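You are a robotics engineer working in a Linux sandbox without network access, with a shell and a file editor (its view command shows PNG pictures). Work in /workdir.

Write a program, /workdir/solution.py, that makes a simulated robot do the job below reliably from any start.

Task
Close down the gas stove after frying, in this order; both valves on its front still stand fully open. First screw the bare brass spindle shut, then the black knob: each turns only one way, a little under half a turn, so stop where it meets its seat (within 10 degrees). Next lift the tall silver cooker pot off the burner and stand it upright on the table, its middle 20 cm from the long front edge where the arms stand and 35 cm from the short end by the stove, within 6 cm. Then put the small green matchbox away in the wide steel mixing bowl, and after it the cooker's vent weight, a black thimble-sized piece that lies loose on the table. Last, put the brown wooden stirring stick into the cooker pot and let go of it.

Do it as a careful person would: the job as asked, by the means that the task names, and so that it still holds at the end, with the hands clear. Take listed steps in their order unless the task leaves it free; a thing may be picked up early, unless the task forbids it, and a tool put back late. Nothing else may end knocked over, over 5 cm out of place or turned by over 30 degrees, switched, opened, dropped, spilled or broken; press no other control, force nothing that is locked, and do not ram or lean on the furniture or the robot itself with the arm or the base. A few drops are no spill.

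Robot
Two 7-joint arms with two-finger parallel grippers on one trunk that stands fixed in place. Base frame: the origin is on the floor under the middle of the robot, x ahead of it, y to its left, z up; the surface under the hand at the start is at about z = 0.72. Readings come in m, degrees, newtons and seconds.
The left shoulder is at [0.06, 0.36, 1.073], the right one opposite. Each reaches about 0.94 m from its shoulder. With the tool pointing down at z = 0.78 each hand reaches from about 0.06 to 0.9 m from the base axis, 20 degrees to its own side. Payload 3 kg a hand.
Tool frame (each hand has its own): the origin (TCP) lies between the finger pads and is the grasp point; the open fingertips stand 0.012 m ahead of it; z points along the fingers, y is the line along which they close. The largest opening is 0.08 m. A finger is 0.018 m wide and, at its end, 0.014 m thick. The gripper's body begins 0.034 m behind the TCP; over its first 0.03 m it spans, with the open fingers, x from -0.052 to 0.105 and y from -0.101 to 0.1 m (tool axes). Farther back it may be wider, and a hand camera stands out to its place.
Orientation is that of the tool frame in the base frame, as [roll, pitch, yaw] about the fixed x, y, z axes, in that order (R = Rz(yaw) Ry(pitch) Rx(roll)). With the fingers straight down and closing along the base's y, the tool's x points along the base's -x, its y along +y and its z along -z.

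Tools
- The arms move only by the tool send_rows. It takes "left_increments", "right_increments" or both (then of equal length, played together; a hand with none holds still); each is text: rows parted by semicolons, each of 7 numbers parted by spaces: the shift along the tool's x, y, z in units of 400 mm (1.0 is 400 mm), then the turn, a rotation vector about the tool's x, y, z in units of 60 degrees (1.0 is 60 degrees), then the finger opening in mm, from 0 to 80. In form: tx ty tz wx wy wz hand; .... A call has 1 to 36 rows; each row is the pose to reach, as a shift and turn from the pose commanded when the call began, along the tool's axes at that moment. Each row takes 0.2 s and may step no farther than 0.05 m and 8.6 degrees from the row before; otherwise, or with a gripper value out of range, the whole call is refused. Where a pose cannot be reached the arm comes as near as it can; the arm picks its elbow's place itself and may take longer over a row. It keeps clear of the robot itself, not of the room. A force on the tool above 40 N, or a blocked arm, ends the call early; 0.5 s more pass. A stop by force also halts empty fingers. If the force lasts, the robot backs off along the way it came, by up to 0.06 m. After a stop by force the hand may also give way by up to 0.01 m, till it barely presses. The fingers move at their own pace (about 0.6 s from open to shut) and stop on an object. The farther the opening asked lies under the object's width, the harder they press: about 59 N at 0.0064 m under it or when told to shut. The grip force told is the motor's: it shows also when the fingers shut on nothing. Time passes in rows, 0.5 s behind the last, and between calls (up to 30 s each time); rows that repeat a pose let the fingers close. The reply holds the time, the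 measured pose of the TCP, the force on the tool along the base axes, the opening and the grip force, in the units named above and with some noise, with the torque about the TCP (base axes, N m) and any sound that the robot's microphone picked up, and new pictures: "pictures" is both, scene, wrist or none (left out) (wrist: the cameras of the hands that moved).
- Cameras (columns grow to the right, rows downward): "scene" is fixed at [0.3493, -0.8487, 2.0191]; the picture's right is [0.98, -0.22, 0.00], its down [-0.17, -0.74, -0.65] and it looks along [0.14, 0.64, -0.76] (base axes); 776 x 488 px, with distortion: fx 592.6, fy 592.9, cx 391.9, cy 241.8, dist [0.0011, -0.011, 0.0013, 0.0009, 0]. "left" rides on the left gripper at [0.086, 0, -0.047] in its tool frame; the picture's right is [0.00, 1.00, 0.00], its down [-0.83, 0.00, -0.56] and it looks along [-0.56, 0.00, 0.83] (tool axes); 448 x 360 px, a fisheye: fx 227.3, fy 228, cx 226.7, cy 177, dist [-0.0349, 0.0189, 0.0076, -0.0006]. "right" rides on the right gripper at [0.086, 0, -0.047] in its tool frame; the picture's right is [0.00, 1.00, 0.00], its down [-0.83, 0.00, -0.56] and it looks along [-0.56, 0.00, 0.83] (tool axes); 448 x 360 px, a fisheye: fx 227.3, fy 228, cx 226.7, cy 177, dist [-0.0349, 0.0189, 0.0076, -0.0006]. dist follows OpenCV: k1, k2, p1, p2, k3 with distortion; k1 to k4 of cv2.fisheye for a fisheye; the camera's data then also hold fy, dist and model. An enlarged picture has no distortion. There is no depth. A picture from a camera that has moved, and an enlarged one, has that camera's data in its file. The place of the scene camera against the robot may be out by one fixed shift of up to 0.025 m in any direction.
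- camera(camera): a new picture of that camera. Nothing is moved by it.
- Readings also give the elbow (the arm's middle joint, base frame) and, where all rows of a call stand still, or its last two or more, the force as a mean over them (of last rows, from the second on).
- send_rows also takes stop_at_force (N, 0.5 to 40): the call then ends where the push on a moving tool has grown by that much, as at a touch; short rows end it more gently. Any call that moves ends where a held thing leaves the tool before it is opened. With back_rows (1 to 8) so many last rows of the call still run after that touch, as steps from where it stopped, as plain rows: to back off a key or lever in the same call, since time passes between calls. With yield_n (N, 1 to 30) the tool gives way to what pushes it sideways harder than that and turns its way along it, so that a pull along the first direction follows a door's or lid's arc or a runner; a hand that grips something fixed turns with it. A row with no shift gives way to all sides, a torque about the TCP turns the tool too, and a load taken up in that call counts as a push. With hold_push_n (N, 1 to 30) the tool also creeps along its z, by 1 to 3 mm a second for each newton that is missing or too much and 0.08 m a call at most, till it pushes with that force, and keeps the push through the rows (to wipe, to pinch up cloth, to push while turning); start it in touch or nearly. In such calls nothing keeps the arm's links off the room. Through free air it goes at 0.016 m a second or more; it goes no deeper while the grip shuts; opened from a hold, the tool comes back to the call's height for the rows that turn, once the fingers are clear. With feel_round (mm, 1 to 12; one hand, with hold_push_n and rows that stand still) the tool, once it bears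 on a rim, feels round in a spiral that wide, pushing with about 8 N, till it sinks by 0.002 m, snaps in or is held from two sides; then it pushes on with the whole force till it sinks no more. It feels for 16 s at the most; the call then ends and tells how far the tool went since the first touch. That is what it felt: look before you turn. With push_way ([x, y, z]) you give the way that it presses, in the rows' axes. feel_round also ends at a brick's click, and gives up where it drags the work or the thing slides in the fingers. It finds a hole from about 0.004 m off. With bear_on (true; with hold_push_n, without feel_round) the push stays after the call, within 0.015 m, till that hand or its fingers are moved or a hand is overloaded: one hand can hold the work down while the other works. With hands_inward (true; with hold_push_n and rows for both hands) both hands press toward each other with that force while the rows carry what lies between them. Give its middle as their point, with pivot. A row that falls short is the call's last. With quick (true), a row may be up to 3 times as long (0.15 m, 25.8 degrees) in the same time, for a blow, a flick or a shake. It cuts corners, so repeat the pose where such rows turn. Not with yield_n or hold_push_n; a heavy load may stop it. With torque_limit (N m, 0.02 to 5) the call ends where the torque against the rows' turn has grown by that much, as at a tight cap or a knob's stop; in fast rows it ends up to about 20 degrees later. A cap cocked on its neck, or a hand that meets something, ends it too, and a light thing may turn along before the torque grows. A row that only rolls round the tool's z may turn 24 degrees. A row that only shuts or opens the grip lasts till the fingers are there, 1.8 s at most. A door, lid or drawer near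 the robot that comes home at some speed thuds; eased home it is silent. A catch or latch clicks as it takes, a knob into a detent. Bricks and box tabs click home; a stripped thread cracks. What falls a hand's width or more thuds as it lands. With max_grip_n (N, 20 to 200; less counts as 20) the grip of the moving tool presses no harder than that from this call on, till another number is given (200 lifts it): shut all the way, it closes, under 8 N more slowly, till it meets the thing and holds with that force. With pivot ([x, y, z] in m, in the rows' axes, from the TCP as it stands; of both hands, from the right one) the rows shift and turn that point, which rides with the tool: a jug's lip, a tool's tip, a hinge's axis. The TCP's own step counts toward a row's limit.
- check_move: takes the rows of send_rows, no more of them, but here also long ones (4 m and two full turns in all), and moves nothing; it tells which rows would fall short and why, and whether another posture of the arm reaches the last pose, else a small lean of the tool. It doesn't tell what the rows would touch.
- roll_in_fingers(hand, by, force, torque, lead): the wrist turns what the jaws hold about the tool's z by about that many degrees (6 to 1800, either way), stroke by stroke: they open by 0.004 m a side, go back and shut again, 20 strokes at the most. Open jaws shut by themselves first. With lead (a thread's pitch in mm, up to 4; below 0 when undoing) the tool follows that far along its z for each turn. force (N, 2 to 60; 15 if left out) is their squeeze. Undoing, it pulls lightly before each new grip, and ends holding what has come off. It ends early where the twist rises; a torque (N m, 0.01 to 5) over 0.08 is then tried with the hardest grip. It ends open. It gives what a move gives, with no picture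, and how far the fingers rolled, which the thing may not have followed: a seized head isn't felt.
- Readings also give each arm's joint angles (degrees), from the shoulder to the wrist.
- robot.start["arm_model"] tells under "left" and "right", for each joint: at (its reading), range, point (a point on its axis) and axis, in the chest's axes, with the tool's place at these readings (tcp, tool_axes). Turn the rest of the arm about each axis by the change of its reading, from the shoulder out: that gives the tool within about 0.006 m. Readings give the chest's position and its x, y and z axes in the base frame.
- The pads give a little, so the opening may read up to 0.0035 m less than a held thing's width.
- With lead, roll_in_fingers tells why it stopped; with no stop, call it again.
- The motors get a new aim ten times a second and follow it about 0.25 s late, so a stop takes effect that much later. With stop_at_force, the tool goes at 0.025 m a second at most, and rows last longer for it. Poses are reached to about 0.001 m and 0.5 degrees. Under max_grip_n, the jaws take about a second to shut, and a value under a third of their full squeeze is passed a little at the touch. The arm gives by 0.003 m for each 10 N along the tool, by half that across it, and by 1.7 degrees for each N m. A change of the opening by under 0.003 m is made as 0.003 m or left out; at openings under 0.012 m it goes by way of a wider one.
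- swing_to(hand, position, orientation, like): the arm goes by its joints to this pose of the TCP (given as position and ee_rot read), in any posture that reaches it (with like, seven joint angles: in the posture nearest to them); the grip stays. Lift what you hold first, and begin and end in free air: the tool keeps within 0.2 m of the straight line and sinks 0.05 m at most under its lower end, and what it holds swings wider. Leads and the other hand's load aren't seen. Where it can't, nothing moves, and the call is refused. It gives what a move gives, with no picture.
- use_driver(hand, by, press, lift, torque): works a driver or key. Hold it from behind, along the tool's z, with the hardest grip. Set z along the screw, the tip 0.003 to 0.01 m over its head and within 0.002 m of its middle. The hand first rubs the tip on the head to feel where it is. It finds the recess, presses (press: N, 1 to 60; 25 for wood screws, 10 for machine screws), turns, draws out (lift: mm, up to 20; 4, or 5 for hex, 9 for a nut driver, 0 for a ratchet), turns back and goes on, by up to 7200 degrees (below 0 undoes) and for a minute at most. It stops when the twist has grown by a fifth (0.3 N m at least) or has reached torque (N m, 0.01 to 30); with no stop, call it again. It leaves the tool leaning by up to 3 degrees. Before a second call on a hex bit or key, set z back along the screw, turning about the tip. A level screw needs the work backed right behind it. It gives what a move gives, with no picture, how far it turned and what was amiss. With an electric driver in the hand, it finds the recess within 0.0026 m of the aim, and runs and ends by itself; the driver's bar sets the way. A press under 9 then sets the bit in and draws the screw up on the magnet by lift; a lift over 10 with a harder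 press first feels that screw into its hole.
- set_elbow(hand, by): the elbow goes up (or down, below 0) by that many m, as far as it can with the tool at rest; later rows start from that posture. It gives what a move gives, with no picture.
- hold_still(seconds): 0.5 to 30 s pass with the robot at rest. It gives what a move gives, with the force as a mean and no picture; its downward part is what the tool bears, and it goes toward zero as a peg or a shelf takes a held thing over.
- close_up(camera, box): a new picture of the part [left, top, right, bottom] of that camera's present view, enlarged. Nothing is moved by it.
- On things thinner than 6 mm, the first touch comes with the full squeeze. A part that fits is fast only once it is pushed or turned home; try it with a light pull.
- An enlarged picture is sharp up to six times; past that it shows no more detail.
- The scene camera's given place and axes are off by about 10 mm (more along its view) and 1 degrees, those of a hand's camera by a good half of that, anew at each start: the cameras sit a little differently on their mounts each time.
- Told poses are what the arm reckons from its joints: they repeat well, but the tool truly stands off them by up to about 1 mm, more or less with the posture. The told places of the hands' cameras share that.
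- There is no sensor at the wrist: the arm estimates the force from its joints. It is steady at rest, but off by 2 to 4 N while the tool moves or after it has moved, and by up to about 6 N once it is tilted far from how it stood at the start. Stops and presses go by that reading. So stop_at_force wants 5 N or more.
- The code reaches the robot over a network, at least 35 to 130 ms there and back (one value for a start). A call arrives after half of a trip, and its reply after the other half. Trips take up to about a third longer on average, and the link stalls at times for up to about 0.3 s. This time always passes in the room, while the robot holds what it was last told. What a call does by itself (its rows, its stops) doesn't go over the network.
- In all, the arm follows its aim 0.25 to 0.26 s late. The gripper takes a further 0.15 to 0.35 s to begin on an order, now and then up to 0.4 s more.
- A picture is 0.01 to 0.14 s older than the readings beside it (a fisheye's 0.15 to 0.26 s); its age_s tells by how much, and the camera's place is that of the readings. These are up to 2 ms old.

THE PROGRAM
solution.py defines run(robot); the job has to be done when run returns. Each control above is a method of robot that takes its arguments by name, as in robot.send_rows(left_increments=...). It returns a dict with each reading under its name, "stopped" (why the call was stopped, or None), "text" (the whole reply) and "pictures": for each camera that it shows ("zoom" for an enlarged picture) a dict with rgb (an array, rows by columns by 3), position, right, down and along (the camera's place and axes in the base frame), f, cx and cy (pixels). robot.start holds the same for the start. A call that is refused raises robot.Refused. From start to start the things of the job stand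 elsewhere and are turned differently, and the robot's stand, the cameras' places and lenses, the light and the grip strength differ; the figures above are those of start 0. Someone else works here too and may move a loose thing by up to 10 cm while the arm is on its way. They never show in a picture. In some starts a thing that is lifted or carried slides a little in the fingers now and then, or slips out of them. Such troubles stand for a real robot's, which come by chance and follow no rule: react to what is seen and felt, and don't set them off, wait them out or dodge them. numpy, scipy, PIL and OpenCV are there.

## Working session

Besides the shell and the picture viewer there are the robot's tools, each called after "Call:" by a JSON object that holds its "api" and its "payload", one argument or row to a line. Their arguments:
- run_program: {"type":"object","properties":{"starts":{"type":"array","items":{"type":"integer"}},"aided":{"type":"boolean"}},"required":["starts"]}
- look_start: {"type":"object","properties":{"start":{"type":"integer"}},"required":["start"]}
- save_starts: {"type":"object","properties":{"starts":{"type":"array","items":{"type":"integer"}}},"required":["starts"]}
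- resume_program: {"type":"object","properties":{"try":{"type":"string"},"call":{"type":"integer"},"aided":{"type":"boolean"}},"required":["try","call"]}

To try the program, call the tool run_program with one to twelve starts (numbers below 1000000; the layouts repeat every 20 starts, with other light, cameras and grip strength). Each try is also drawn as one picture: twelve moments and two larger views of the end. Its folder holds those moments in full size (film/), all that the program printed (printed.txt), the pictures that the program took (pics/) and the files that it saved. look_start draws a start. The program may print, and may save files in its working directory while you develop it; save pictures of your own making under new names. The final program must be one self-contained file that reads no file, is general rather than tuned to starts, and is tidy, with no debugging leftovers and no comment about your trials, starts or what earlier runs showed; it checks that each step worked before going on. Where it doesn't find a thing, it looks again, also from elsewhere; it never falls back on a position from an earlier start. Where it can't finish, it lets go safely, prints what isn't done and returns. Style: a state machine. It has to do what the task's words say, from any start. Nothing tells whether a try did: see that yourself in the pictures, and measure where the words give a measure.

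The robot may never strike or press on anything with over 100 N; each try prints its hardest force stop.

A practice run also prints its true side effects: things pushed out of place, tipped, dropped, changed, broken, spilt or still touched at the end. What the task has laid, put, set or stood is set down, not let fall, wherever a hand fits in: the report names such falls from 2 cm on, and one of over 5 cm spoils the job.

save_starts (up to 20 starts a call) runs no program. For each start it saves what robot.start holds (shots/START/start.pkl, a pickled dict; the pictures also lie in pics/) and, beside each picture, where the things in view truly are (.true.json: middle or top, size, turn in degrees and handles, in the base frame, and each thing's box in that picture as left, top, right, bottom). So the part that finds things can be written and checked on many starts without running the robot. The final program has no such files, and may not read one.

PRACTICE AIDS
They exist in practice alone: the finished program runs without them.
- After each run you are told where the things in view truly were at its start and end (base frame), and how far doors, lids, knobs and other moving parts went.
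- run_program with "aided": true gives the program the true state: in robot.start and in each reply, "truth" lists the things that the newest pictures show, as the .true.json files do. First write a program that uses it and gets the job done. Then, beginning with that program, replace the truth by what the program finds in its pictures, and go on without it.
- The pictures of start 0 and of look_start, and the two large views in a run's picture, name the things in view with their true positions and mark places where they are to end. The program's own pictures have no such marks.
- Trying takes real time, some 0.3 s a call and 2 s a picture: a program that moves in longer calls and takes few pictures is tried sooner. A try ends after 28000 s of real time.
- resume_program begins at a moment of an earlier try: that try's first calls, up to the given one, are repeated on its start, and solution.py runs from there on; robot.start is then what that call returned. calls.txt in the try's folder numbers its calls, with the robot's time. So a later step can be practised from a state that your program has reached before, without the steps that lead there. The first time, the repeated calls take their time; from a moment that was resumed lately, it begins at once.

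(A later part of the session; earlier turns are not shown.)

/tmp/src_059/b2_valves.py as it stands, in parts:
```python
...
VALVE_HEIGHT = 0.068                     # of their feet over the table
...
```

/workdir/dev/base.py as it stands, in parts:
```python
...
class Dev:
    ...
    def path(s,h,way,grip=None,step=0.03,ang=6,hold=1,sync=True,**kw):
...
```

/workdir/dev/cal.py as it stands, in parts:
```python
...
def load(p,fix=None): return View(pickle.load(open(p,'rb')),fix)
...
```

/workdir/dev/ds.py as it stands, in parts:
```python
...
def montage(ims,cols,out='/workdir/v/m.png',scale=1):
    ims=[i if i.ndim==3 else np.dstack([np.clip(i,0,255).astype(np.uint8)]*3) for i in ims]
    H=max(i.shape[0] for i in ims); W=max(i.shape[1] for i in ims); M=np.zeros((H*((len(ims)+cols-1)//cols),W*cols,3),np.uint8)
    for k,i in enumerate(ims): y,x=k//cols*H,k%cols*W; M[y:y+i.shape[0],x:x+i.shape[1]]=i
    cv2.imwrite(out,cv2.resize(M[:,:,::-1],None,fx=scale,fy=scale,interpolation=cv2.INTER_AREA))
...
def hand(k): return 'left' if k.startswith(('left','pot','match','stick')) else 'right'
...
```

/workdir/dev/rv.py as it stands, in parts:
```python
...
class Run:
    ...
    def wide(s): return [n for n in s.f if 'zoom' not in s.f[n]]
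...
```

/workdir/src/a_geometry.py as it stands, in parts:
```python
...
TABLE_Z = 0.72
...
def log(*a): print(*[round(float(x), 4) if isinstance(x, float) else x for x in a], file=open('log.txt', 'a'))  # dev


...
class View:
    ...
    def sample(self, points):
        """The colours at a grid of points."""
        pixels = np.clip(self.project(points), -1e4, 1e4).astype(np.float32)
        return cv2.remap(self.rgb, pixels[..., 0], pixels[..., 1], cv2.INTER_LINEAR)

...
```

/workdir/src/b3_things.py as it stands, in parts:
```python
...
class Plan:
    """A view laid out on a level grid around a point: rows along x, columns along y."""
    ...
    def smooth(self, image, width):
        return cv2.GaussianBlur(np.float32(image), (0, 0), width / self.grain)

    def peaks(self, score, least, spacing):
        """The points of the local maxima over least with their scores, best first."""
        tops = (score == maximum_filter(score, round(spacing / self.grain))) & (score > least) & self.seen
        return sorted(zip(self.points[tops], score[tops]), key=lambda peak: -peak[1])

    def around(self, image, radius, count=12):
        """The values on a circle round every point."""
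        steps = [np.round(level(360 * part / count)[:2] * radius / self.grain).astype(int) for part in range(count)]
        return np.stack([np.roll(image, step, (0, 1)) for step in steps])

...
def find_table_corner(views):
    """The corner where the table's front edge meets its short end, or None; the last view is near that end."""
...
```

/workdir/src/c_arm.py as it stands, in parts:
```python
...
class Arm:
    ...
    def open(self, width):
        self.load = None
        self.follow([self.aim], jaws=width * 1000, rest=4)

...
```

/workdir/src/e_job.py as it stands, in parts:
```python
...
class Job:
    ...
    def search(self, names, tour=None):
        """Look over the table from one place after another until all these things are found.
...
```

Call:
{"api": "run_program", "payload": {
  "starts": [318,312,308,303,300,301,302,304,305,306,307,309]
}}

```text
start 318: the program ran to its end; ended at 611 s after 393 calls; force stops 5, the hardest at 45 N; side effects: matchbox was let fall 2 cm into its place; picture: runs/060_start318/film.png
truly, at the start (base frame, m): brass gas spindle middle [0.661, 0.272, 0.795], turned to 160.0 degrees (shut 0.0, open 160.0); black gas knob middle [0.661, -0.092, 0.795], turned to 160.0 degrees (shut 0.0, open 160.0); pressure cooker pot middle [0.833, 0.253, 0.913], turned -90.0 degrees; cooking table top [0.535, -0.316, 0.72], turned -90.0 degrees; matchbox middle [0.572, 0.228, 0.727], turned -42.0 degrees; steel mixing bowl middle [0.28, -0.371, 0.751], turned 90.0 degrees; cooker vent weight middle [0.469, -0.473, 0.729], turned 102.0 degrees; wooden stirring stick middle [0.452, 0.157, 0.724], turned -94.0 degrees; power key middle [0.694, -0.147, 0.898], slid to -0.0 (shut 0.0, open 0.002);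 blue jar lid middle [0.598, -0.189, 0.838], turned -90.0 degrees
truly, at the end (base frame, m): brass gas spindle middle [0.661, 0.272, 0.795], turned to 0.0 degrees (shut 0.0, open 160.0); black gas knob middle [0.661, -0.092, 0.795], turned to 0.0 degrees (shut 0.0, open 160.0); pressure cooker pot middle [0.376, 0.072, 0.788], turned -93.0 degrees; cooking table top [0.535, -0.316, 0.72], turned -90.0 degrees; matchbox middle [0.28, -0.355, 0.731], turned -111.0 degrees; steel mixing bowl middle [0.28, -0.371, 0.751], turned 90.0 degrees; cooker vent weight middle [0.315, -0.381, 0.733], turned 64.0 degrees; wooden stirring stick middle [0.374, 0.07, 0.767], turned -91.0 degrees
truly, parts that move: brass gas spindle turns from 0 (shut) to 160 (open) degrees: 160 at the start, -0 to 160 on the way, 0 at the end; black gas knob turns from 0 (shut) to 160 (open) degrees: 160 at the start, -0 to 160 on the way, 0 at the end; power key slides from 0 (shut) to 2 (open) mm: -0 at the start, -0 to -0 on the way, -0 at the end; minus key slides from 0 (shut) to 2 (open) mm: -0 at the start, -0 to -0 on the way, -0 at the end; plus key slides from 0 (shut) to 2 (open) mm: -0 at the start, -0 to -0 on the way, -0 at the end; matchbox tray slides from 0 (shut) to 36 (open) mm: 0 at the start, 0 to 0 on the way, 0 at the end
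spindle: the spindle does not turn any further

start 312: the program ran to its end; ended at 526 s after 298 calls; force stops 0; side effects: none; picture: runs/060_start312/film.png
truly, at the start (base frame, m): brass gas spindle middle [0.661, 0.322, 0.795], turned to 160.0 degrees (shut 0.0, open 160.0); black gas knob middle [0.661, -0.042, 0.795], turned to 160.0 degrees (shut 0.0, open 160.0); pressure cooker pot middle [0.833, 0.303, 0.913], turned -90.0 degrees; cooking table top [0.535, -0.266, 0.72], turned -90.0 degrees; matchbox middle [0.572, 0.278, 0.727], turned -42.0 degrees; steel mixing bowl middle [0.358, -0.136, 0.751], turned -15.0 degrees; cooker vent weight middle [0.473, -0.098, 0.729], turned -93.0 degrees; wooden stirring stick middle [0.377, 0.267, 0.724], turned -62.0 degrees; blue jar lid middle [0.598, -0.139, 0.838], turned -90.0 degrees; egg middle [0.824, -0.052, 0.927], turned 169.0 degrees; egg middle [0.83, 0.002, 0.927], turned 22.0 degrees; egg middle [0.875, -0.056, 0.927], turned -178.0 degrees
truly, at the end (base frame, m): brass gas spindle middle [0.661, 0.322, 0.795], turned to 0.0 degrees (shut 0.0, open 160.0); black gas knob middle [0.661, -0.042, 0.795], turned to 0.0 degrees (shut 0.0, open 160.0); pressure cooker pot middle [0.375, 0.124, 0.788], turned -90.0 degrees; cooking table top [0.535, -0.266, 0.72], turned -90.0 degrees; matchbox middle [0.363, -0.123, 0.731], turned -120.0 degrees; steel mixing bowl middle [0.358, -0.136, 0.751], turned -15.0 degrees; cooker vent weight middle [0.338, -0.164, 0.733], turned 169.0 degrees; wooden stirring stick middle [0.374, 0.124, 0.769], turned -75.0 degrees
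truly, parts that move: brass gas spindle turns from 0 (shut) to 160 (open) degrees: 160 at the start, 0 to 160 on the way, 0 at the end; black gas knob turns from 0 (shut) to 160 (open) degrees: 160 at the start, -0 to 160 on the way, 0 at the end; power key slides from 0 (shut) to 2 (open) mm: -0 at the start, -0 to -0 on the way, -0 at the end; plus key slides from 0 (shut) to 2 (open) mm: -0 at the start, -0 to -0 on the way, -0 at the end; minus key slides from 0 (shut) to 2 (open) mm: -0 at the start, -0 to -0 on the way, -0 at the end; matchbox tray slides from 0 (shut) to 36 (open) mm: 0 at the start, 0 to 0 on the way, 0 at the end

start 308: the program ran to its end; ended at 436 s after 260 calls; force stops 0; side effects: none; picture: runs/060_start308/film.png
truly, at the start (base frame, m): brass gas spindle middle [0.761, 0.372, 0.795], turned to 160.0 degrees (shut 0.0, open 160.0); black gas knob middle [0.761, 0.008, 0.795], turned to 160.0 degrees (shut 0.0, open 160.0); pressure cooker pot middle [0.933, 0.353, 0.913], turned -90.0 degrees; cooking table top [0.635, -0.216, 0.72], turned -90.0 degrees; matchbox middle [0.672, 0.328, 0.727], turned -42.0 degrees; steel mixing bowl middle [0.349, -0.121, 0.751], turned -8.0 degrees; cooker vent weight middle [0.288, -0.287, 0.729], turned -108.0 degrees; wooden stirring stick middle [0.523, 0.441, 0.724], turned 19.0 degrees; blue jar lid middle [0.698, -0.089, 0.838], turned -90.0 degrees
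truly, at the end (base frame, m): brass gas spindle middle [0.761, 0.371, 0.795], turned to 0.0 degrees (shut 0.0, open 160.0); black gas knob middle [0.761, 0.007, 0.795], turned to 0.0 degrees (shut 0.0, open 160.0); pressure cooker pot middle [0.475, 0.173, 0.788], turned -91.0 degrees; cooking table top [0.635, -0.216, 0.72], turned -90.0 degrees; matchbox middle [0.354, -0.114, 0.731], turned -120.0 degrees; steel mixing bowl middle [0.349, -0.121, 0.751], turned -8.0 degrees; cooker vent weight middle [0.334, -0.148, 0.733], turned -78.0 degrees; wooden stirring stick middle [0.475, 0.172, 0.768], turned -74.0 degrees
truly, parts that move: brass gas spindle turns from 0 (shut) to 160 (open) degrees: 160 at the start, -0 to 160 on the way, 0 at the end; black gas knob turns from 0 (shut) to 160 (open) degrees: 160 at the start, -0 to 160 on the way, 0 at the end; power key slides from 0 (shut) to 2 (open) mm: -0 at the start, -0 to -0 on the way, -0 at the end; plus key slides from 0 (shut) to 2 (open) mm: -0 at the start, -0 to -0 on the way, -0 at the end; minus key slides from 0 (shut) to 2 (open) mm: -0 at the start, -0 to -0 on the way, -0 at the end; matchbox tray slides from 0 (shut) to 36 (open) mm: 0 at the start, 0 to 0 on the way, 0 at the end

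start 303: the program ran to its end; ended at 530 s after 326 calls; force stops 1, the hardest at 42 N; side effects: none; picture: runs/060_start303/film.png
truly, at the start (base frame, m): brass gas spindle middle [0.661, 0.272, 0.795], turned to 160.0 degrees (shut 0.0, open 160.0); black gas knob middle [0.661, -0.092, 0.795], turned to 160.0 degrees (shut 0.0, open 160.0); pressure cooker pot middle [0.833, 0.253, 0.913], turned -90.0 degrees; cooking table top [0.535, -0.316, 0.72], turned -90.0 degrees; matchbox middle [0.572, 0.228, 0.727], turned -42.0 degrees; steel mixing bowl middle [0.342, -0.322, 0.751], turned -109.0 degrees; cooker vent weight middle [0.477, -0.345, 0.729], turned -28.0 degrees; wooden stirring stick middle [0.388, 0.252, 0.724], turned 8.0 degrees; power key middle [0.694, -0.147, 0.898], slid to -0.0 (shut 0.0, open 0.002); plus key middle [0.703, -0.107, 0.9], slid to -0.0 (shut 0.0, open 0.002); egg middle [0.823, -0.102, 0.927], turned 169.0 degrees; minus key middle [0.709, -0.017, 0.9], slid to -0.0 (shut 0.0, open 0.002); egg middle [0.83, -0.048, 0.927], turned 22.0 degrees; egg middle [0.875, -0.106, 0.927], turned -178.0 degrees; blue jar lid middle [0.598, -0.189, 0.838], turned -90.0 degrees; egg middle [0.896, -0.049, 0.927], turned 115.0 degrees
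truly, at the end (base frame, m): black gas knob middle [0.661, -0.092, 0.795], turned to 0.0 degrees (shut 0.0, open 160.0); pressure cooker pot middle [0.375, -0.106, 0.788], turned -94.0 degrees; cooking table top [0.535, -0.316, 0.72], turned -90.0 degrees; matchbox middle [0.344, -0.329, 0.731], turned -59.0 degrees; steel mixing bowl middle [0.342, -0.322, 0.751], turned -109.0 degrees; cooker vent weight middle [0.316, -0.336, 0.733], turned 2.0 degrees; wooden stirring stick middle [0.378, -0.103, 0.773], turned 88.0 degrees
truly, parts that move: brass gas spindle turns from 0 (shut) to 160 (open) degrees: 160 at the start, 0 to 160 on the way, 0 at the end; black gas knob turns from 0 (shut) to 160 (open) degrees: 160 at the start, -0 to 160 on the way, 0 at the end; power key slides from 0 (shut) to 2 (open) mm: -0 at the start, -0 to -0 on the way, -0 at the end; plus key slides from 0 (shut) to 2 (open) mm: -0 at the start, -0 to -0 on the way, -0 at the end; minus key slides from 0 (shut) to 2 (open) mm: -0 at the start, -0 to -0 on the way, -0 at the end; matchbox tray slides from 0 (shut) to 36 (open) mm: 0 at the start, 0 to 0 on the way, 0 at the end

start 300: the program ran to its end; ended at 517 s after 278 calls; force stops 0; side effects: none; picture: runs/060_start300/film.png
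truly, at the start (base frame, m): brass gas spindle middle [0.661, 0.272, 0.795], turned to 160.0 degrees (shut 0.0, open 160.0); black gas knob middle [0.661, -0.092, 0.795], turned to 160.0 degrees (shut 0.0, open 160.0); pressure cooker pot middle [0.833, 0.253, 0.913], turned -90.0 degrees; cooking table top [0.535, -0.316, 0.72], turned -90.0 degrees; matchbox middle [0.572, 0.228, 0.727], turned -42.0 degrees; steel mixing bowl middle [0.272, -0.136, 0.751], turned 73.0 degrees; cooker vent weight middle [0.279, -0.287, 0.729], turned 101.0 degrees; wooden stirring stick middle [0.303, 0.286, 0.724], turned 175.0 degrees; power key middle [0.694, -0.147, 0.898], slid to -0.0 (shut 0.0, open 0.002); plus key middle [0.703, -0.107, 0.9], slid to -0.0 (shut 0.0, open 0.002); minus key middle [0.709, -0.017, 0.9], slid to -0.0 (shut 0.0, open 0.002); blue jar lid middle [0.598, -0.189, 0.838], turned -90.0 degrees; egg middle [0.824, -0.102, 0.927], turned 169.0 degrees
truly, at the end (base frame, m): brass gas spindle middle [0.661, 0.272, 0.795], turned to 0.0 degrees (shut 0.0, open 160.0); black gas knob middle [0.661, -0.092, 0.795], turned to 0.0 degrees (shut 0.0, open 160.0); pressure cooker pot middle [0.378, 0.07, 0.788], turned -93.0 degrees; cooking table top [0.535, -0.316, 0.72], turned -90.0 degrees; matchbox middle [0.27, -0.119, 0.731], turned -76.0 degrees; steel mixing bowl middle [0.272, -0.136, 0.751], turned 73.0 degrees; cooker vent weight middle [0.279, -0.165, 0.733], turned -94.0 degrees; wooden stirring stick middle [0.376, 0.068, 0.771], turned 90.0 degrees
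truly, parts that move: brass gas spindle turns from 0 (shut) to 160 (open) degrees: 160 at the start, -0 to 160 on the way, 0 at the end; black gas knob turns from 0 (shut) to 160 (open) degrees: 160 at the start, -0 to 160 on the way, 0 at the end; power key slides from 0 (shut) to 2 (open) mm: -0 at the start, -0 to -0 on the way, -0 at the end; plus key slides from 0 (shut) to 2 (open) mm: -0 at the start, -0 to -0 on the way, -0 at the end; minus key slides from 0 (shut) to 2 (open) mm: -0 at the start, -0 to -0 on the way, -0 at the end; matchbox tray slides from 0 (shut) to 36 (open) mm: 0 at the start, 0 to 0 on the way, 0 at the end

start 301: the program ran to its end; ended at 638 s after 388 calls; force stops 0; side effects: none; picture: runs/060_start301/film.png
truly, at the start (base frame, m): brass gas spindle middle [0.661, 0.272, 0.795], turned to 160.0 degrees (shut 0.0, open 160.0); black gas knob middle [0.661, -0.092, 0.795], turned to 160.0 degrees (shut 0.0, open 160.0); pressure cooker pot middle [0.833, 0.253, 0.913], turned -90.0 degrees; cooking table top [0.535, -0.316, 0.72], turned -90.0 degrees; matchbox middle [0.572, 0.228, 0.727], turned -42.0 degrees; steel mixing bowl middle [0.332, -0.146, 0.751], turned 29.0 degrees; cooker vent weight middle [0.407, -0.288, 0.729], turned 47.0 degrees; wooden stirring stick middle [0.248, 0.229, 0.724], turned -34.0 degrees; blue jar lid middle [0.598, -0.189, 0.838], turned -90.0 degrees; power key middle [0.694, -0.147, 0.898], slid to -0.0 (shut 0.0, open 0.002)
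truly, at the end (base frame, m): brass gas spindle middle [0.661, 0.271, 0.795], turned to 0.0 degrees (shut 0.0, open 160.0); black gas knob middle [0.661, -0.093, 0.795], turned to 0.0 degrees (shut 0.0, open 160.0); pressure cooker pot middle [0.372, 0.075, 0.788], turned -90.0 degrees; cooking table top [0.535, -0.316, 0.72], turned -90.0 degrees; matchbox middle [0.333, -0.153, 0.731], turned -62.0 degrees; steel mixing bowl middle [0.332, -0.146, 0.751], turned 29.0 degrees; cooker vent weight middle [0.294, -0.164, 0.733], turned -61.0 degrees; wooden stirring stick middle [0.372, 0.074, 0.766], turned -90.0 degrees
truly, parts that move: brass gas spindle turns from 0 (shut) to 160 (open) degrees: 160 at the start, -0 to 160 on the way, 0 at the end; black gas knob turns from 0 (shut) to 160 (open) degrees: 160 at the start, -0 to 160 on the way, 0 at the end; power key slides from 0 (shut) to 2 (open) mm: -0 at the start, -0 to -0 on the way, -0 at the end; plus key slides from 0 (shut) to 2 (open) mm: -0 at the start, -0 to -0 on the way, -0 at the end; minus key slides from 0 (shut) to 2 (open) mm: -0 at the start, -0 to -0 on the way, -0 at the end; matchbox tray slides from 0 (shut) to 36 (open) mm: 0 at the start, 0 to 0 on the way, 0 at the end
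knob: the knob is not shut yet

start 302: the program ran to its end; ended at 611 s after 366 calls; force stops 0; side effects: none; picture: runs/060_start302/film.png
truly, at the start (base frame, m): brass gas spindle middle [0.661, 0.322, 0.795], turned to 160.0 degrees (shut 0.0, open 160.0); black gas knob middle [0.661, -0.042, 0.795], turned to 160.0 degrees (shut 0.0, open 160.0); pressure cooker pot middle [0.833, 0.303, 0.913], turned -90.0 degrees; cooking table top [0.535, -0.266, 0.72], turned -90.0 degrees; matchbox middle [0.572, 0.278, 0.727], turned -42.0 degrees; steel mixing bowl middle [0.266, -0.156, 0.751], turned -77.0 degrees; cooker vent weight middle [0.352, -0.298, 0.729], turned 17.0 degrees; wooden stirring stick middle [0.353, 0.25, 0.724], turned -8.0 degrees; spent match middle [0.706, 0.271, 0.826], turned 47.0 degrees; spent match middle [0.733, 0.312, 0.826], turned 16.0 degrees
truly, at the end (base frame, m): black gas knob middle [0.661, -0.042, 0.795], turned to 0.0 degrees (shut 0.0, open 160.0); pressure cooker pot middle [0.377, 0.121, 0.788], turned -92.0 degrees; cooking table top [0.535, -0.266, 0.72], turned -90.0 degrees; matchbox middle [0.269, -0.145, 0.731], turned -135.0 degrees; steel mixing bowl middle [0.266, -0.156, 0.751], turned -77.0 degrees; cooker vent weight middle [0.282, -0.173, 0.733], turned -178.0 degrees; wooden stirring stick middle [0.379, 0.12, 0.768], turned -74.0 degrees
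truly, parts that move: brass gas spindle turns from 0 (shut) to 160 (open) degrees: 160 at the start, 0 to 160 on the way, 0 at the end; black gas knob turns from 0 (shut) to 160 (open) degrees: 160 at the start, -0 to 160 on the way, 0 at the end; power key slides from 0 (shut) to 2 (open) mm: -0 at the start, -0 to -0 on the way, -0 at the end; plus key slides from 0 (shut) to 2 (open) mm: -0 at the start, -0 to -0 on the way, -0 at the end; minus key slides from 0 (shut) to 2 (open) mm: -0 at the start, -0 to -0 on the way, -0 at the end; matchbox tray slides from 0 (shut) to 36 (open) mm: 0 at the start, 0 to 0 on the way, 0 at the end
stick: the right arm was stopped (stopped in row 5 (right hand): the held thing left the tool; the commanded pose is now the measured one)

start 304: the program ran to its end; ended at 439 s after 255 calls; force stops 0; side effects: none; picture: runs/060_start304/film.png
truly, at the start (base frame, m): brass gas spindle middle [0.711, 0.272, 0.795], turned to 160.0 degrees (shut 0.0, open 160.0); black gas knob middle [0.711, -0.092, 0.795], turned to 160.0 degrees (shut 0.0, open 160.0); pressure cooker pot middle [0.883, 0.253, 0.913], turned -90.0 degrees; cooking table top [0.585, -0.316, 0.72], turned -90.0 degrees; matchbox middle [0.622, 0.228, 0.727], turned -42.0 degrees; steel mixing bowl middle [0.374, -0.16, 0.751], turned 131.0 degrees; cooker vent weight middle [0.479, -0.481, 0.729], turned -130.0 degrees; wooden stirring stick middle [0.377, 0.35, 0.724], turned 49.0 degrees
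truly, at the end (base frame, m): brass gas spindle middle [0.711, 0.272, 0.795], turned to 0.0 degrees (shut 0.0, open 160.0); black gas knob middle [0.711, -0.092, 0.795], turned to 0.0 degrees (shut 0.0, open 160.0); pressure cooker pot middle [0.425, 0.069, 0.788], turned -92.0 degrees; cooking table top [0.585, -0.316, 0.72], turned -90.0 degrees; matchbox middle [0.379, -0.152, 0.731], turned -136.0 degrees; steel mixing bowl middle [0.374, -0.16, 0.751], turned 131.0 degrees; cooker vent weight middle [0.399, -0.182, 0.733], turned 5.0 degrees; wooden stirring stick middle [0.422, 0.07, 0.767], turned 109.0 degrees
truly, parts that move: brass gas spindle turns from 0 (shut) to 160 (open) degrees: 160 at the start, -0 to 160 on the way, 0 at the end; black gas knob turns from 0 (shut) to 160 (open) degrees: 160 at the start, -0 to 160 on the way, 0 at the end; power key slides from 0 (shut) to 2 (open) mm: -0 at the start, -0 to -0 on the way, -0 at the end; plus key slides from 0 (shut) to 2 (open) mm: -0 at the start, -0 to -0 on the way, -0 at the end; minus key slides from 0 (shut) to 2 (open) mm: -0 at the start, -0 to -0 on the way, -0 at the end; matchbox tray slides from 0 (shut) to 36 (open) mm: 0 at the start, 0 to 0 on the way, 0 at the end

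start 305: the program ran to its end; ended at 513 s after 296 calls; force stops 0; side effects: none; picture: runs/060_start305/film.png
truly, at the start (base frame, m): brass gas spindle middle [0.661, 0.322, 0.795], turned to 160.0 degrees (shut 0.0, open 160.0); black gas knob middle [0.661, -0.042, 0.795], turned to 160.0 degrees (shut 0.0, open 160.0); pressure cooker pot middle [0.833, 0.303, 0.913], turned -90.0 degrees; cooking table top [0.535, -0.266, 0.72], turned -90.0 degrees; matchbox middle [0.572, 0.278, 0.727], turned -42.0 degrees; steel mixing bowl middle [0.384, -0.086, 0.751], turned -21.0 degrees; cooker vent weight middle [0.207, -0.218, 0.729], turned 91.0 degrees; wooden stirring stick middle [0.283, 0.35, 0.724], turned 7.0 degrees; egg middle [0.824, -0.052, 0.927], turned 169.0 degrees; blue jar lid middle [0.598, -0.139, 0.838], turned -90.0 degrees; egg middle [0.83, 0.002, 0.927], turned 22.0 degrees
truly, at the end (base frame, m): brass gas spindle middle [0.661, 0.322, 0.795], turned to 0.0 degrees (shut 0.0, open 160.0); black gas knob middle [0.661, -0.042, 0.795], turned to 0.0 degrees (shut 0.0, open 160.0); pressure cooker pot middle [0.376, 0.122, 0.788], turned -92.0 degrees; cooking table top [0.535, -0.266, 0.72], turned -90.0 degrees; matchbox middle [0.372, -0.089, 0.731], turned -135.0 degrees; steel mixing bowl middle [0.384, -0.086, 0.751], turned -21.0 degrees; cooker vent weight middle [0.4, -0.106, 0.733], turned 169.0 degrees; wooden stirring stick middle [0.376, 0.12, 0.768], turned -116.0 degrees
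truly, parts that move: brass gas spindle turns from 0 (shut) to 160 (open) degrees: 160 at the start, 0 to 160 on the way, 0 at the end; black gas knob turns from 0 (shut) to 160 (open) degrees: 160 at the start, -0 to 160 on the way, 0 at the end; power key slides from 0 (shut) to 2 (open) mm: -0 at the start, -0 to -0 on the way, -0 at the end; plus key slides from 0 (shut) to 2 (open) mm: -0 at the start, -0 to -0 on the way, -0 at the end; minus key slides from 0 (shut) to 2 (open) mm: -0 at the start, -0 to -0 on the way, -0 at the end; matchbox tray slides from 0 (shut) to 36 (open) mm: 0 at the start, 0 to 0 on the way, 0 at the end

start 306: the program ran to its end; ended at 557 s after 351 calls; force stops 0; side effects: none; picture: runs/060_start306/film.png
truly, at the start (base frame, m): black gas knob middle [0.661, -0.092, 0.795], turned to 160.0 degrees (shut 0.0, open 160.0); pressure cooker pot middle [0.833, 0.253, 0.913], turned -90.0 degrees; cooking table top [0.535, -0.316, 0.72], turned -90.0 degrees; matchbox middle [0.572, 0.228, 0.727], turned -42.0 degrees; steel mixing bowl middle [0.26, -0.195, 0.751], turned 1.0 degrees; cooker vent weight middle [0.398, -0.281, 0.729], turned 27.0 degrees; wooden stirring stick middle [0.478, 0.405, 0.724], turned 175.0 degrees; plus key middle [0.703, -0.107, 0.9], slid to -0.0 (shut 0.0, open 0.002); power key middle [0.694, -0.147, 0.898], slid to -0.0 (shut 0.0, open 0.002); minus key middle [0.709, -0.017, 0.9], slid to -0.0 (shut 0.0, open 0.002); egg middle [0.824, -0.102, 0.927], turned 169.0 degrees; egg middle [0.83, -0.048, 0.927], turned 22.0 degrees; blue jar lid middle [0.598, -0.189, 0.838], turned -90.0 degrees; egg middle [0.875, -0.106, 0.927], turned -178.0 degrees
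truly, at the end (base frame, m): brass gas spindle middle [0.661, 0.272, 0.795], turned to 0.0 degrees (shut 0.0, open 160.0); black gas knob middle [0.661, -0.092, 0.795], turned to 0.0 degrees (shut 0.0, open 160.0); pressure cooker pot middle [0.373, 0.073, 0.788], turned -94.0 degrees; cooking table top [0.535, -0.316, 0.72], turned -90.0 degrees; matchbox middle [0.264, -0.187, 0.731], turned -135.0 degrees; steel mixing bowl middle [0.26, -0.195, 0.751], turned 1.0 degrees; cooker vent weight middle [0.228, -0.165, 0.733], turned 45.0 degrees; wooden stirring stick middle [0.371, 0.073, 0.769], turned 108.0 degrees
truly, parts that move: black gas knob turns from 0 (shut) to 160 (open) degrees: 160 at the start, -0 to 160 on the way, 0 at the end; plus key slides from 0 (shut) to 2 (open) mm: -0 at the start, -0 to -0 on the way, -0 at the end; power key slides from 0 (shut) to 2 (open) mm: -0 at the start, -0 to -0 on the way, -0 at the end; minus key slides from 0 (shut) to 2 (open) mm: -0 at the start, -0 to -0 on the way, -0 at the end; brass gas spindle turns from 0 (shut) to 160 (open) degrees: 160 at the start, -0 to 160 on the way, 0 at the end; matchbox tray slides from 0 (shut) to 36 (open) mm: 0 at the start, 0 to 0 on the way, 0 at the end
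the weight was let go in its vessel and is not on the table, but it does not show

start 307: the program ran to its end; ended at 442 s after 255 calls; force stops 0; side effects: none; picture: runs/060_start307/film.png
truly, at the start (base frame, m): black gas knob middle [0.761, -0.092, 0.795], turned to 160.0 degrees (shut 0.0, open 160.0); pressure cooker pot middle [0.933, 0.253, 0.913], turned -90.0 degrees; cooking table top [0.635, -0.316, 0.72], turned -90.0 degrees; matchbox middle [0.672, 0.228, 0.727], turned -42.0 degrees; steel mixing bowl middle [0.479, -0.133, 0.751], turned -166.0 degrees; cooker vent weight middle [0.336, -0.401, 0.729], turned 74.0 degrees; wooden stirring stick middle [0.375, 0.404, 0.724], turned 169.0 degrees; blue jar lid middle [0.698, -0.189, 0.838], turned -90.0 degrees
truly, at the end (base frame, m): brass gas spindle middle [0.761, 0.271, 0.795], turned to 0.0 degrees (shut 0.0, open 160.0); black gas knob middle [0.761, -0.093, 0.795], turned to 0.0 degrees (shut 0.0, open 160.0); pressure cooker pot middle [0.476, 0.072, 0.788], turned -90.0 degrees; cooking table top [0.635, -0.316, 0.72], turned -90.0 degrees; matchbox middle [0.474, -0.141, 0.731], turned -135.0 degrees; steel mixing bowl middle [0.479, -0.133, 0.751], turned -166.0 degrees; cooker vent weight middle [0.455, -0.1, 0.733], turned -114.0 degrees; wooden stirring stick middle [0.477, 0.073, 0.767], turned 90.0 degrees
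truly, parts that move: black gas knob turns from 0 (shut) to 160 (open) degrees: 160 at the start, -0 to 160 on the way, 0 at the end; brass gas spindle turns from 0 (shut) to 160 (open) degrees: 160 at the start, -0 to 160 on the way, 0 at the end; power key slides from 0 (shut) to 2 (open) mm: -0 at the start, -0 to -0 on the way, -0 at the end; plus key slides from 0 (shut) to 2 (open) mm: -0 at the start, -0 to -0 on the way, -0 at the end; minus key slides from 0 (shut) to 2 (open) mm: -0 at the start, -0 to -0 on the way, -0 at the end; matchbox tray slides from 0 (shut) to 36 (open) mm: 0 at the start, 0 to 0 on the way, 0 at the end

start 309: the program ran to its end; ended at 508 s after 300 calls; force stops 0; side effects: none; picture: runs/060_start309/film.png
truly, at the start (base frame, m): black gas knob middle [0.711, -0.042, 0.795], turned to 160.0 degrees (shut 0.0, open 160.0); pressure cooker pot middle [0.883, 0.303, 0.913], turned -90.0 degrees; cooking table top [0.585, -0.266, 0.72], turned -90.0 degrees; matchbox middle [0.622, 0.278, 0.727], turned -42.0 degrees; steel mixing bowl middle [0.339, -0.097, 0.751], turned -177.0 degrees; cooker vent weight middle [0.436, -0.419, 0.729], turned 45.0 degrees; wooden stirring stick middle [0.343, 0.299, 0.724], turned -158.0 degrees; blue jar lid middle [0.648, -0.139, 0.838], turned -90.0 degrees; power key middle [0.744, -0.097, 0.898], slid to -0.0 (shut 0.0, open 0.002)
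truly, at the end (base frame, m): brass gas spindle middle [0.711, 0.321, 0.795], turned to 0.0 degrees (shut 0.0, open 160.0); black gas knob middle [0.711, -0.043, 0.795], turned to 0.0 degrees (shut 0.0, open 160.0); pressure cooker pot middle [0.424, 0.124, 0.788], turned -90.0 degrees; cooking table top [0.585, -0.266, 0.72], turned -90.0 degrees; matchbox middle [0.334, -0.084, 0.731], turned -74.0 degrees; steel mixing bowl middle [0.339, -0.097, 0.751], turned -177.0 degrees; cooker vent weight middle [0.348, -0.126, 0.733], turned 30.0 degrees; wooden stirring stick middle [0.42, 0.124, 0.769], turned -74.0 degrees
truly, parts that move: black gas knob turns from 0 (shut) to 160 (open) degrees: 160 at the start, -0 to 160 on the way, 0 at the end; power key slides from 0 (shut) to 2 (open) mm: -0 at the start, -0 to -0 on the way, -0 at the end; brass gas spindle turns from 0 (shut) to 160 (open) degrees: 160 at the start, 0 to 160 on the way, 0 at the end; plus key slides from 0 (shut) to 2 (open) mm: -0 at the start, -0 to -0 on the way, -0 at the end; minus key slides from 0 (shut) to 2 (open) mm: -0 at the start, -0 to -0 on the way, -0 at the end; matchbox tray slides from 0 (shut) to 36 (open) mm: 0 at the start, 0 to 0 on the way, 0 at the end
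```

```bash
cd /workdir && grep -h corner runs/060_start303/log.txt | cut -c1-200; cat > /tmp/t1.py <<'EOF'
exec(open('/workdir/dev/rv.py').read())
R=Run('060_start303')
w=[n for n in R.wide() if n>12][:4]
print([(n,R.hand[n]) for n in w])
v=R[w[2]]
plan = Plan(v, np.array([0.183 + 0.2, 0.45, TABLE_Z]), (0.19, 0.22), 0.002)
light = plan.smooth(plan.light, 0.002)
steps = np.percentile(np.abs(light[:, 6:] - light[:, :-6]), 35, axis=0)
print([(round(y,3),round(float(s),2)) for y,s in zip(plan.points[0,3:-3,1],steps) if s>0.06])
montage([v.rgb,cv2.resize(v.sample(plan.points)[::-1,::-1],(416,360))],2)
EOF
python3 /tmp/t1.py
```

```text
corner [0.178 0.248 0.72 ] {'spindle': array([0.68 , 0.282, 0.792]), 'knob': array([ 0.674, -0.096,  0.792])}
[(14, 'right'), (17, 'right'), (21, 'left'), (23, 'left')]
[(0.238, 0.06), (0.24, 0.06), (0.242, 0.06), (0.244, 0.07), (0.246, 0.07), (0.248, 0.08), (0.25, 0.07), (0.414, 0.08), (0.416, 0.16), (0.418, 0.23), (0.42, 0.26), (0.422, 0.26), (0.424, 0.23), (0.426, 0.16), (0.428, 0.12), (0.436, 0.07), (0.438, 0.1), (0.44, 0.12), (0.442, 0.12), (0.444, 0.11), (0.446, 0.12), (0.448, 0.15), (0.45, 0.19), (0.452, 0.19), (0.454, 0.16), (0.456, 0.11), (0.458, 0.08), (0.46, 0.1), (0.462, 0.13), (0.464, 0.16), (0.466, 0.19), (0.468, 0.21), (0.47, 0.22), (0.472, 0.19), (0.474, 0.17), (0.476, 0.13), (0.478, 0.14), (0.48, 0.15), (0.482, 0.19), (0.484, 0.16), (0.486, 0.16), (0.488, 0.15), (0.49, 0.13), (0.492, 0.1), (0.494, 0.08), (0.496, 0.08), (0.498, 0.06), (0.508, 0.06), (0.51, 0.06), (0.512, 0.06), (0.514, 0.07), (0.516, 0.06), (0.546, 0.06), (0.548, 0.07), (0.55, 0.07), (0.552, 0.07), (0.56, 0.07), (0.562, 0.07), (0.564, 0.06), (0.566, 0.07), (0.568, 0.08), (0.57, 0.07), (0.572, 0.07), (0.574, 0.06), (0.576, 0.06), (0.578, 0.08), (0.58, 0.08), (0.582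, 0.08), (0.584, 0.06), (0.59, 0.07), (0.592, 0.07), (0.594, 0.06), (0.596, 0.06), (0.6, 0.06), (0.602, 0.07), (0.604, 0.06), (0.61, 0.06), (0.614, 0.09), (0.616, 0.13), (0.618, 0.15), (0.62, 0.1), (0.622, 0.12), (0.624, 0.14), (0.626, 0.16), (0.628, 0.15), (0.63, 0.12), (0.632, 0.14), (0.634, 0.16), (0.636, 0.18), (0.638, 0.17), (0.64, 0.17), (0.642, 0.15), (0.644, 0.13), (0.646, 0.13), (0.648, 0.11), (0.65, 0.12), (0.652, 0.14), (0.654, 0.15), (0.656, 0.13), (0.658, 0.11), (0.66, 0.1), (0.662, 0.07)]
```

View /workdir/v/m.png

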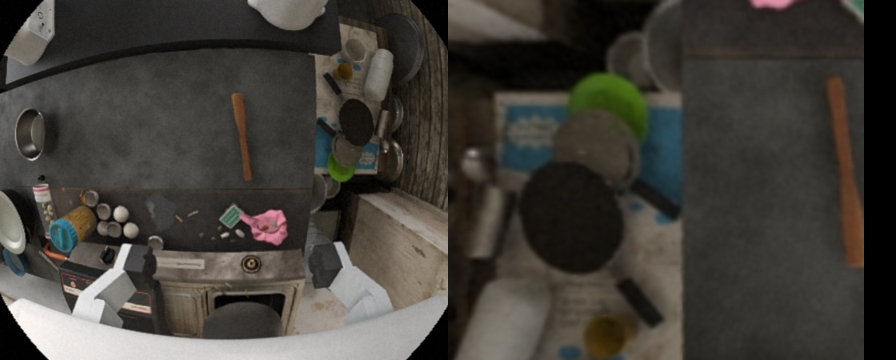

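```bash
cd /workdir && cat > /tmp/t2.py <<'EOF'
exec(open('/workdir/dev/rv.py').read())
import re
from multiprocessing import Pool
def job(d):
    try:
        t=open(d+'/log.txt').read()
        m=re.search(r'valve spindle \[([^\]]*)\]',t); tip=np.array([float(x) for x in m.group(1).split()])
        if t.count('STATE survey')!=1 or 'STATE calibrate' not in t: return None
        R=Run(d); w=[n for n in R.wide() if n>12][:4]
        if [R.hand[n] for n in w]!=['right','right','left','left']: return None
        vs=[R[n] for n in w]
        if abs(vs[2].position[2]-1.22)>0.02: return None
    except Exception as e: return None
    true=np.array([round((tip[0]-0.652)/0.05)*0.05+0.183, round((tip[1]-0.272)/0.05)*0.05+0.423])
    return os.path.basename(d),true,vs
ds=sorted(glob.glob('/workdir/runs/0[3-6][0-9]_*'))
with Pool(2) as P: res=[r for r in P.map(job,ds) if r]
pickle.dump(res,open('/tmp/surveys.pkl','wb')); print(len(res),len({r[0].split('_')[1] for r in res}))
EOF
python3 /tmp/t2.py; cat > /tmp/t3.py <<'EOF'
exec(open('/workdir/dev/rv.py').read())
res=pickle.load(open('/tmp/surveys.pkl','rb'))
seen=set(); rows=[]
for name,true,vs in res:
    s=name.split('_')[1]
    if s in seen: continue
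    seen.add(s)
    out=[]
    for v in vs[2:]:
        plan=Plan(v,np.array([true[0]+0.2,0.45,TABLE_Z]),(0.19,0.22),0.002)
        ys=plan.points[0,3:-3,1]
        light=plan.smooth(plan.light,0.002)
        light2=cv2.GaussianBlur(plan.light,(0,0),sigmaX=1,sigmaY=4)
        for l,pc in((light,35),(light2,35),(light2,25)):
            st=np.percentile(np.abs(l[:,6:]-l[:,:-6]),pc,axis=0)
            out+=[st[np.abs(ys-true[1])<0.012].max(),st[ys<true[1]-0.02].max()]
    rows.append(out)
    c=find_table_corner([vs[0],vs[2]])
    if c is None or np.abs(c[:2]-true).max()>0.011: print(name,c,true)
rows=np.array(rows); print(len(rows))
for i in range(0,12,2): print(i,'true min',np.sort(rows[:,i])[:4].round(2),'false max',np.sort(rows[:,i+1])[-4:].round(3),'ratio min',np.sort(rows[:,i]/rows[:,i+1])[:4].round(1))
EOF
python3 /tmp/t3.py
```

```text
59 55
060_start303 [0.178 0.248 0.72 ] [0.183 0.423]
55
0 true min [0.1  0.12 0.14 0.14] false max [0.068 0.069 0.072 0.083] ratio min [2.4 3.1 3.2 3.4]
2 true min [0.1  0.12 0.14 0.15] false max [0.067 0.067 0.067 0.072] ratio min [1.9 3.3 3.4 3.6]
4 true min [0.06 0.08 0.08 0.09] false max [0.046 0.047 0.047 0.056] ratio min [2.1 2.8 2.9 3. ]
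6 true min [0. 0. 0. 0.] false max [0.036 0.038 0.044 0.047] ratio min [0. 0. 0. 0.]
8 true min [0. 0. 0. 0.] false max [0.033 0.033 0.039 0.04 ] ratio min [0. 0. 0. 0.]
10 true min [0. 0. 0. 0.] false max [0.024 0.025 0.026 0.028] ratio min [0.  0.  0.  0.1]/tmp/t3.py:21: RuntimeWarning: divide by zero encountered in divide
  for i in range(0,12,2): print(i,'true min',np.sort(rows[:,i])[:4].round(2),'false max',np.sort(rows[:,i+1])[-4:].round(3),'ratio min',np.sort(rows[:,i]/rows[:,i+1])[:4].round(1))
/tmp/t3.py:21: RuntimeWarning: invalid value encountered in divide
  for i in range(0,12,2): print(i,'true min',np.sort(rows[:,i])[:4].round(2),'false max',np.sort(rows[:,i+1])[-4:].round(3),'ratio min',np.sort(rows[:,i]/rows[:,i+1])[:4].round(1))
```

```bash
cd /workdir && cat > /tmp/t3.py <<'EOF'
exec(open('/workdir/dev/rv.py').read())
from scipy.ndimage import median_filter
res=pickle.load(open('/tmp/surveys.pkl','rb'))
seen=set(); rows=[]; names=[]; worst=[]
def variants(plan):
    rgb=np.log(plan.smooth(plan.rgb,0.002)); light=plan.smooth(plan.light,0.002)
    d=lambda a:a[:,6:]-a[:,:-6]
    col=np.abs(d(rgb)).max(-1)
    med=median_filter(rgb,(1,31,1))
    mcol=np.abs(d(med)).max(-1)
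    yield 'old',np.percentile(np.abs(d(light)),35,axis=0)
    yield 'col35',np.percentile(col,35,axis=0)
    yield 'med35',np.percentile(mcol,35,axis=0)
    yield 'med50',np.percentile(mcol,50,axis=0)
    yield 'med65',np.percentile(mcol,65,axis=0)
    yield 'min50',np.percentile(np.minimum(mcol,col),50,axis=0)
    yield 'medmean',np.minimum(mcol,0.3).mean(0)
for name,true,vs in res:
    s=name.split('_')[1]
    if s in seen: continue
    seen.add(s)
    plan=Plan(vs[2],np.array([true[0]+0.2,0.45,TABLE_Z]),(0.19,0.22),0.002)
    ys=plan.points[0,3:-3,1]; out={}
    for k,st in variants(plan):
        near=np.abs(ys-true[1])<0.012
        out[k]=(st[near].max(),st[ys<true[1]-0.02].max(),st.max(),ys[near][st[near].argmax()]-true[1])
    rows.append(out); names.append(name)
    worst.append((out['old'][0],name,cv2.resize(vs[2].sample(plan.points)[::-1,::-1],(330,285))))
for k in rows[0]:
    a=np.array([r[k] for r in rows])
    print(k,'true min',np.sort(a[:,0])[:3].round(2),'false max',np.sort(a[:,1])[-3:].round(3),'ratio',np.sort(a[:,0]/a[:,1])[:3].round(1),'true/max',np.sort(a[:,0]/a[:,2])[:3].round(2),'false/max',np.sort(a[:,1]/a[:,2])[-3:].round(2),'err',a[:,3].min().round(3),a[:,3].max().round(3))
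worst.sort(key=lambda w:w[0]); print([w[1] for w in worst[:4]])
montage([w[2] for w in worst[:4]],4)
EOF
python3 /tmp/t3.py
```

```text
old true min [0.1  0.12 0.14] false max [0.069 0.072 0.083] ratio [2.4 3.1 3.2] true/max [0.57 0.75 0.77] false/max [0.26 0.27 0.32] err -0.003 0.007
col35 true min [0.19 0.22 0.26] false max [0.1   0.108 0.115] ratio [3.8 4.1 4.1] true/max [0.94 0.98 0.98] false/max [0.24 0.24 0.26] err -0.003 0.007
med35 true min [0.03 0.04 0.04] false max [0.039 0.042 0.043] ratio [1.1 1.2 1.3] true/max [0.37 0.37 0.39] false/max [0.35 0.37 0.53] err -0.005 0.011
med50 true min [0.06 0.07 0.07] false max [0.075 0.099 0.107] ratio [1.1 1.2 1.5] true/max [0.45 0.47 0.47] false/max [0.37 0.51 0.51] err -0.005 0.011
med65 true min [0.13 0.14 0.14] false max [0.169 0.18  0.18 ] ratio [1.3 1.3 1.8] true/max [0.42 0.44 0.45] false/max [0.43 0.53 0.57] err -0.003 0.011
min50 true min [0.06 0.07 0.07] false max [0.075 0.099 0.107] ratio [1.1 1.2 1.5] true/max [0.46 0.47 0.5 ] false/max [0.37 0.55 0.57] err -0.005 0.011
medmean true min [0.12 0.12 0.13] false max [0.113 0.12  0.126] ratio [1.1 1.2 1.4] true/max [0.75 0.76 0.76] false/max [0.66 0.68 0.75] err -0.005 0.011
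['059_start248', '056_start228', '060_start309', '060_start302']
```

View /workdir/v/m.png

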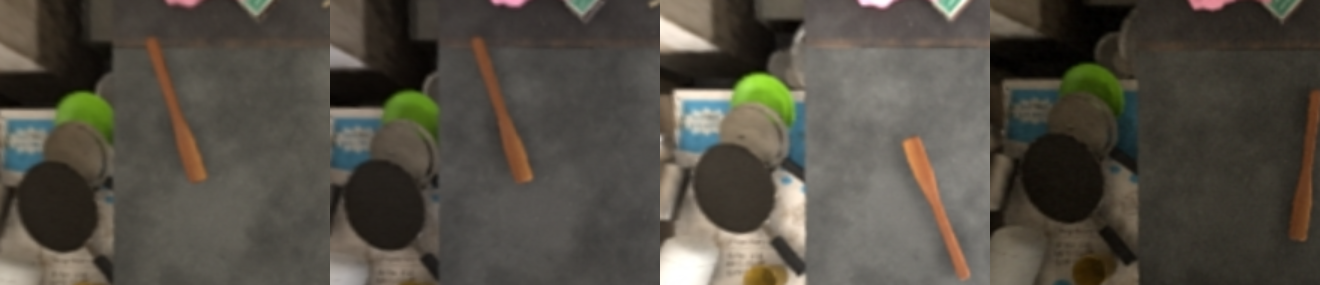

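```bash
cd /workdir && cat > /tmp/t3.py <<'EOF'
exec(open('/workdir/dev/rv.py').read())
res=pickle.load(open('/tmp/surveys.pkl','rb'))
rows=[];vr=[]
for name,true,vs in res:
    steps=[]
    for view in (vs[0],vs[2]):
        plan = Plan(view, np.array([0.25, 0.7 * view.position[1], TABLE_Z]), (0.19, 0.28), 0.002)
        light = plan.smooth(plan.light, 0.002)
        steps.append(np.abs(np.median(light[6:] - light[:-6], axis=1)))
    st=np.mean(steps,0); xs=plan.points[3:-3,0,0]
    near=np.abs(xs-true[0])<0.012
    c=find_table_corner([vs[0],vs[2]])
    rows.append((st[near].max(),st[xs>true[0]+0.02].max(),st.max(),c[0]-true[0]))
    views=[vs[1],vs[3]]
    middle = np.array([0.7, 0.1, TABLE_Z + VALVE_HEIGHT + 0.004])
    plans = [Plan(view, middle, (0.2, 0.45), 0.002) for view in views]
    darkness = sum(np.percentile(plan.around(plan.smooth(plan.light, 0.003), 0.038), 15, axis=0)
                   - plan.smooth(plan.light, 0.009) for plan in plans) / len(plans)
    discs = plans[0].peaks(darkness, 0.05, 0.05)[:8]
    pairs = sorted([(min(one, other), tuple(left[:2]-true)) for left, one in discs for right, other in discs
             if abs(left[0] - right[0]) < 0.02 and 0.3 < left[1] - right[1] < 0.43],reverse=True)
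    vr.append((pairs[0][0],pairs[1][0] if len(pairs)>1 else 0,*pairs[0][1]))
a=np.array(rows)
print('true min',np.sort(a[:,0])[:4].round(2),'false max',np.sort(a[:,1])[-4:].round(3),'true/max',np.sort(a[:,0]/a[:,2])[:3].round(2),'err',a[:,3].min(),a[:,3].max())
v=np.array(vr); print('best min',np.sort(v[:,0])[:4],'second max',np.sort(v[:,1])[-4:],v[:,2:].min(0),v[:,2:].max(0))
EOF
python3 /tmp/t3.py; grep -v -e '  cm ' -e '^park' -e cand runs/060_start318/log.txt | sed -n '/STATE spindle/,/STATE knob/p' | cut -c1-170 | sed 's/stopped in row.*one//' | head -70
```

```text
true min [0.17 0.23 0.28 0.31] false max [0.077 0.081 0.087 0.091] true/max [0.14 0.25 0.31] err -0.006999999999999895 -0.0009999999999998344
best min [0.6135 0.6303 0.6543 0.6578] second max [0. 0. 0. 0.] [ 0.489 -0.147] [ 0.503 -0.139]
STATE spindle
valve spindle [0.6523 0.271  0.7994] 0.0001 [161, 160]
spindle 0 30.0
spindle 0 66.0
spindle 0 71.0
spindle 1 71.0
stop left  
  press 10 0.0147 stopped in row 2 (left hand): the force on the tool passed its limit at 40 N (the readings are from after the stop); the commanded pose is now the measu
short left [0.6294 0.271  0.8137] [ 2.8  5.1 -3.3] 0.3 [1.3, 28.5, 8.1, 132.0, 11.9, 0.8, 2.7]
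spindle 2 71.0
stop left  
  press 7 0.0139 stopped in row 2 (left hand): the force on the tool passed its limit at 40 N (the readings are from after the stop); the commanded pose is now the measur
short left [0.6294 0.271  0.8137] [ 3.   0.3 -2.7] 0.5 [1.1, 28.5, 8.6, 132.0, 11.7, 0.5, 2.5]
spindle 3 72.0
stop left  
  press 7 0.014 stopped in row 2 (left hand): the force on the tool passed its limit at 40 N (the readings are from after the stop); the commanded pose is now the measure
short left [0.6294 0.271  0.8137] [ 2.9  2.8 -2.1] 0.5 [0.6, 28.4, 8.8, 132.0, 11.8, 0.8, 2.1]
spindle 4 74.0
stop left  
  press 7 0.0144 stopped in row 2 (left hand): the force on the tool passed its limit at 40 N (the readings are from after the stop); the commanded pose is now the measur
short left [0.6294 0.271  0.8137] [ 3.5  4.2 -2.6] 0.2 [1.5, 28.5, 7.9, 131.9, 11.9, 0.8, 2.8]
spindle 5 77.0
  press 10 0.0171 None [-27.   -2.6  14.3] [-2.0405 -7.5678 -0.5242]
spindle 6 77.0
stop left  
  press 10 0.0142 stopped in row 2 (left hand): the force on the tool passed its limit at 45 N (the readings are from after the stop); the commanded pose is now the measu
short left [0.6294 0.271  0.8137] [ 1.5  4.9 -5.5] 0.3 [1.3, 28.7, 8.1, 132.2, 11.9, 0.4, 2.8]
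spindle 7 77.0
SETBACK spindle the spindle does not turn any further
STATE spindle
valve spindle [0.6525 0.2709 0.7997] 0.0 [83, 83]
spindle 0 98.0
spindle 0 123.0
spindle 0 159.0
spindle 1 160.0
STATE knob
```

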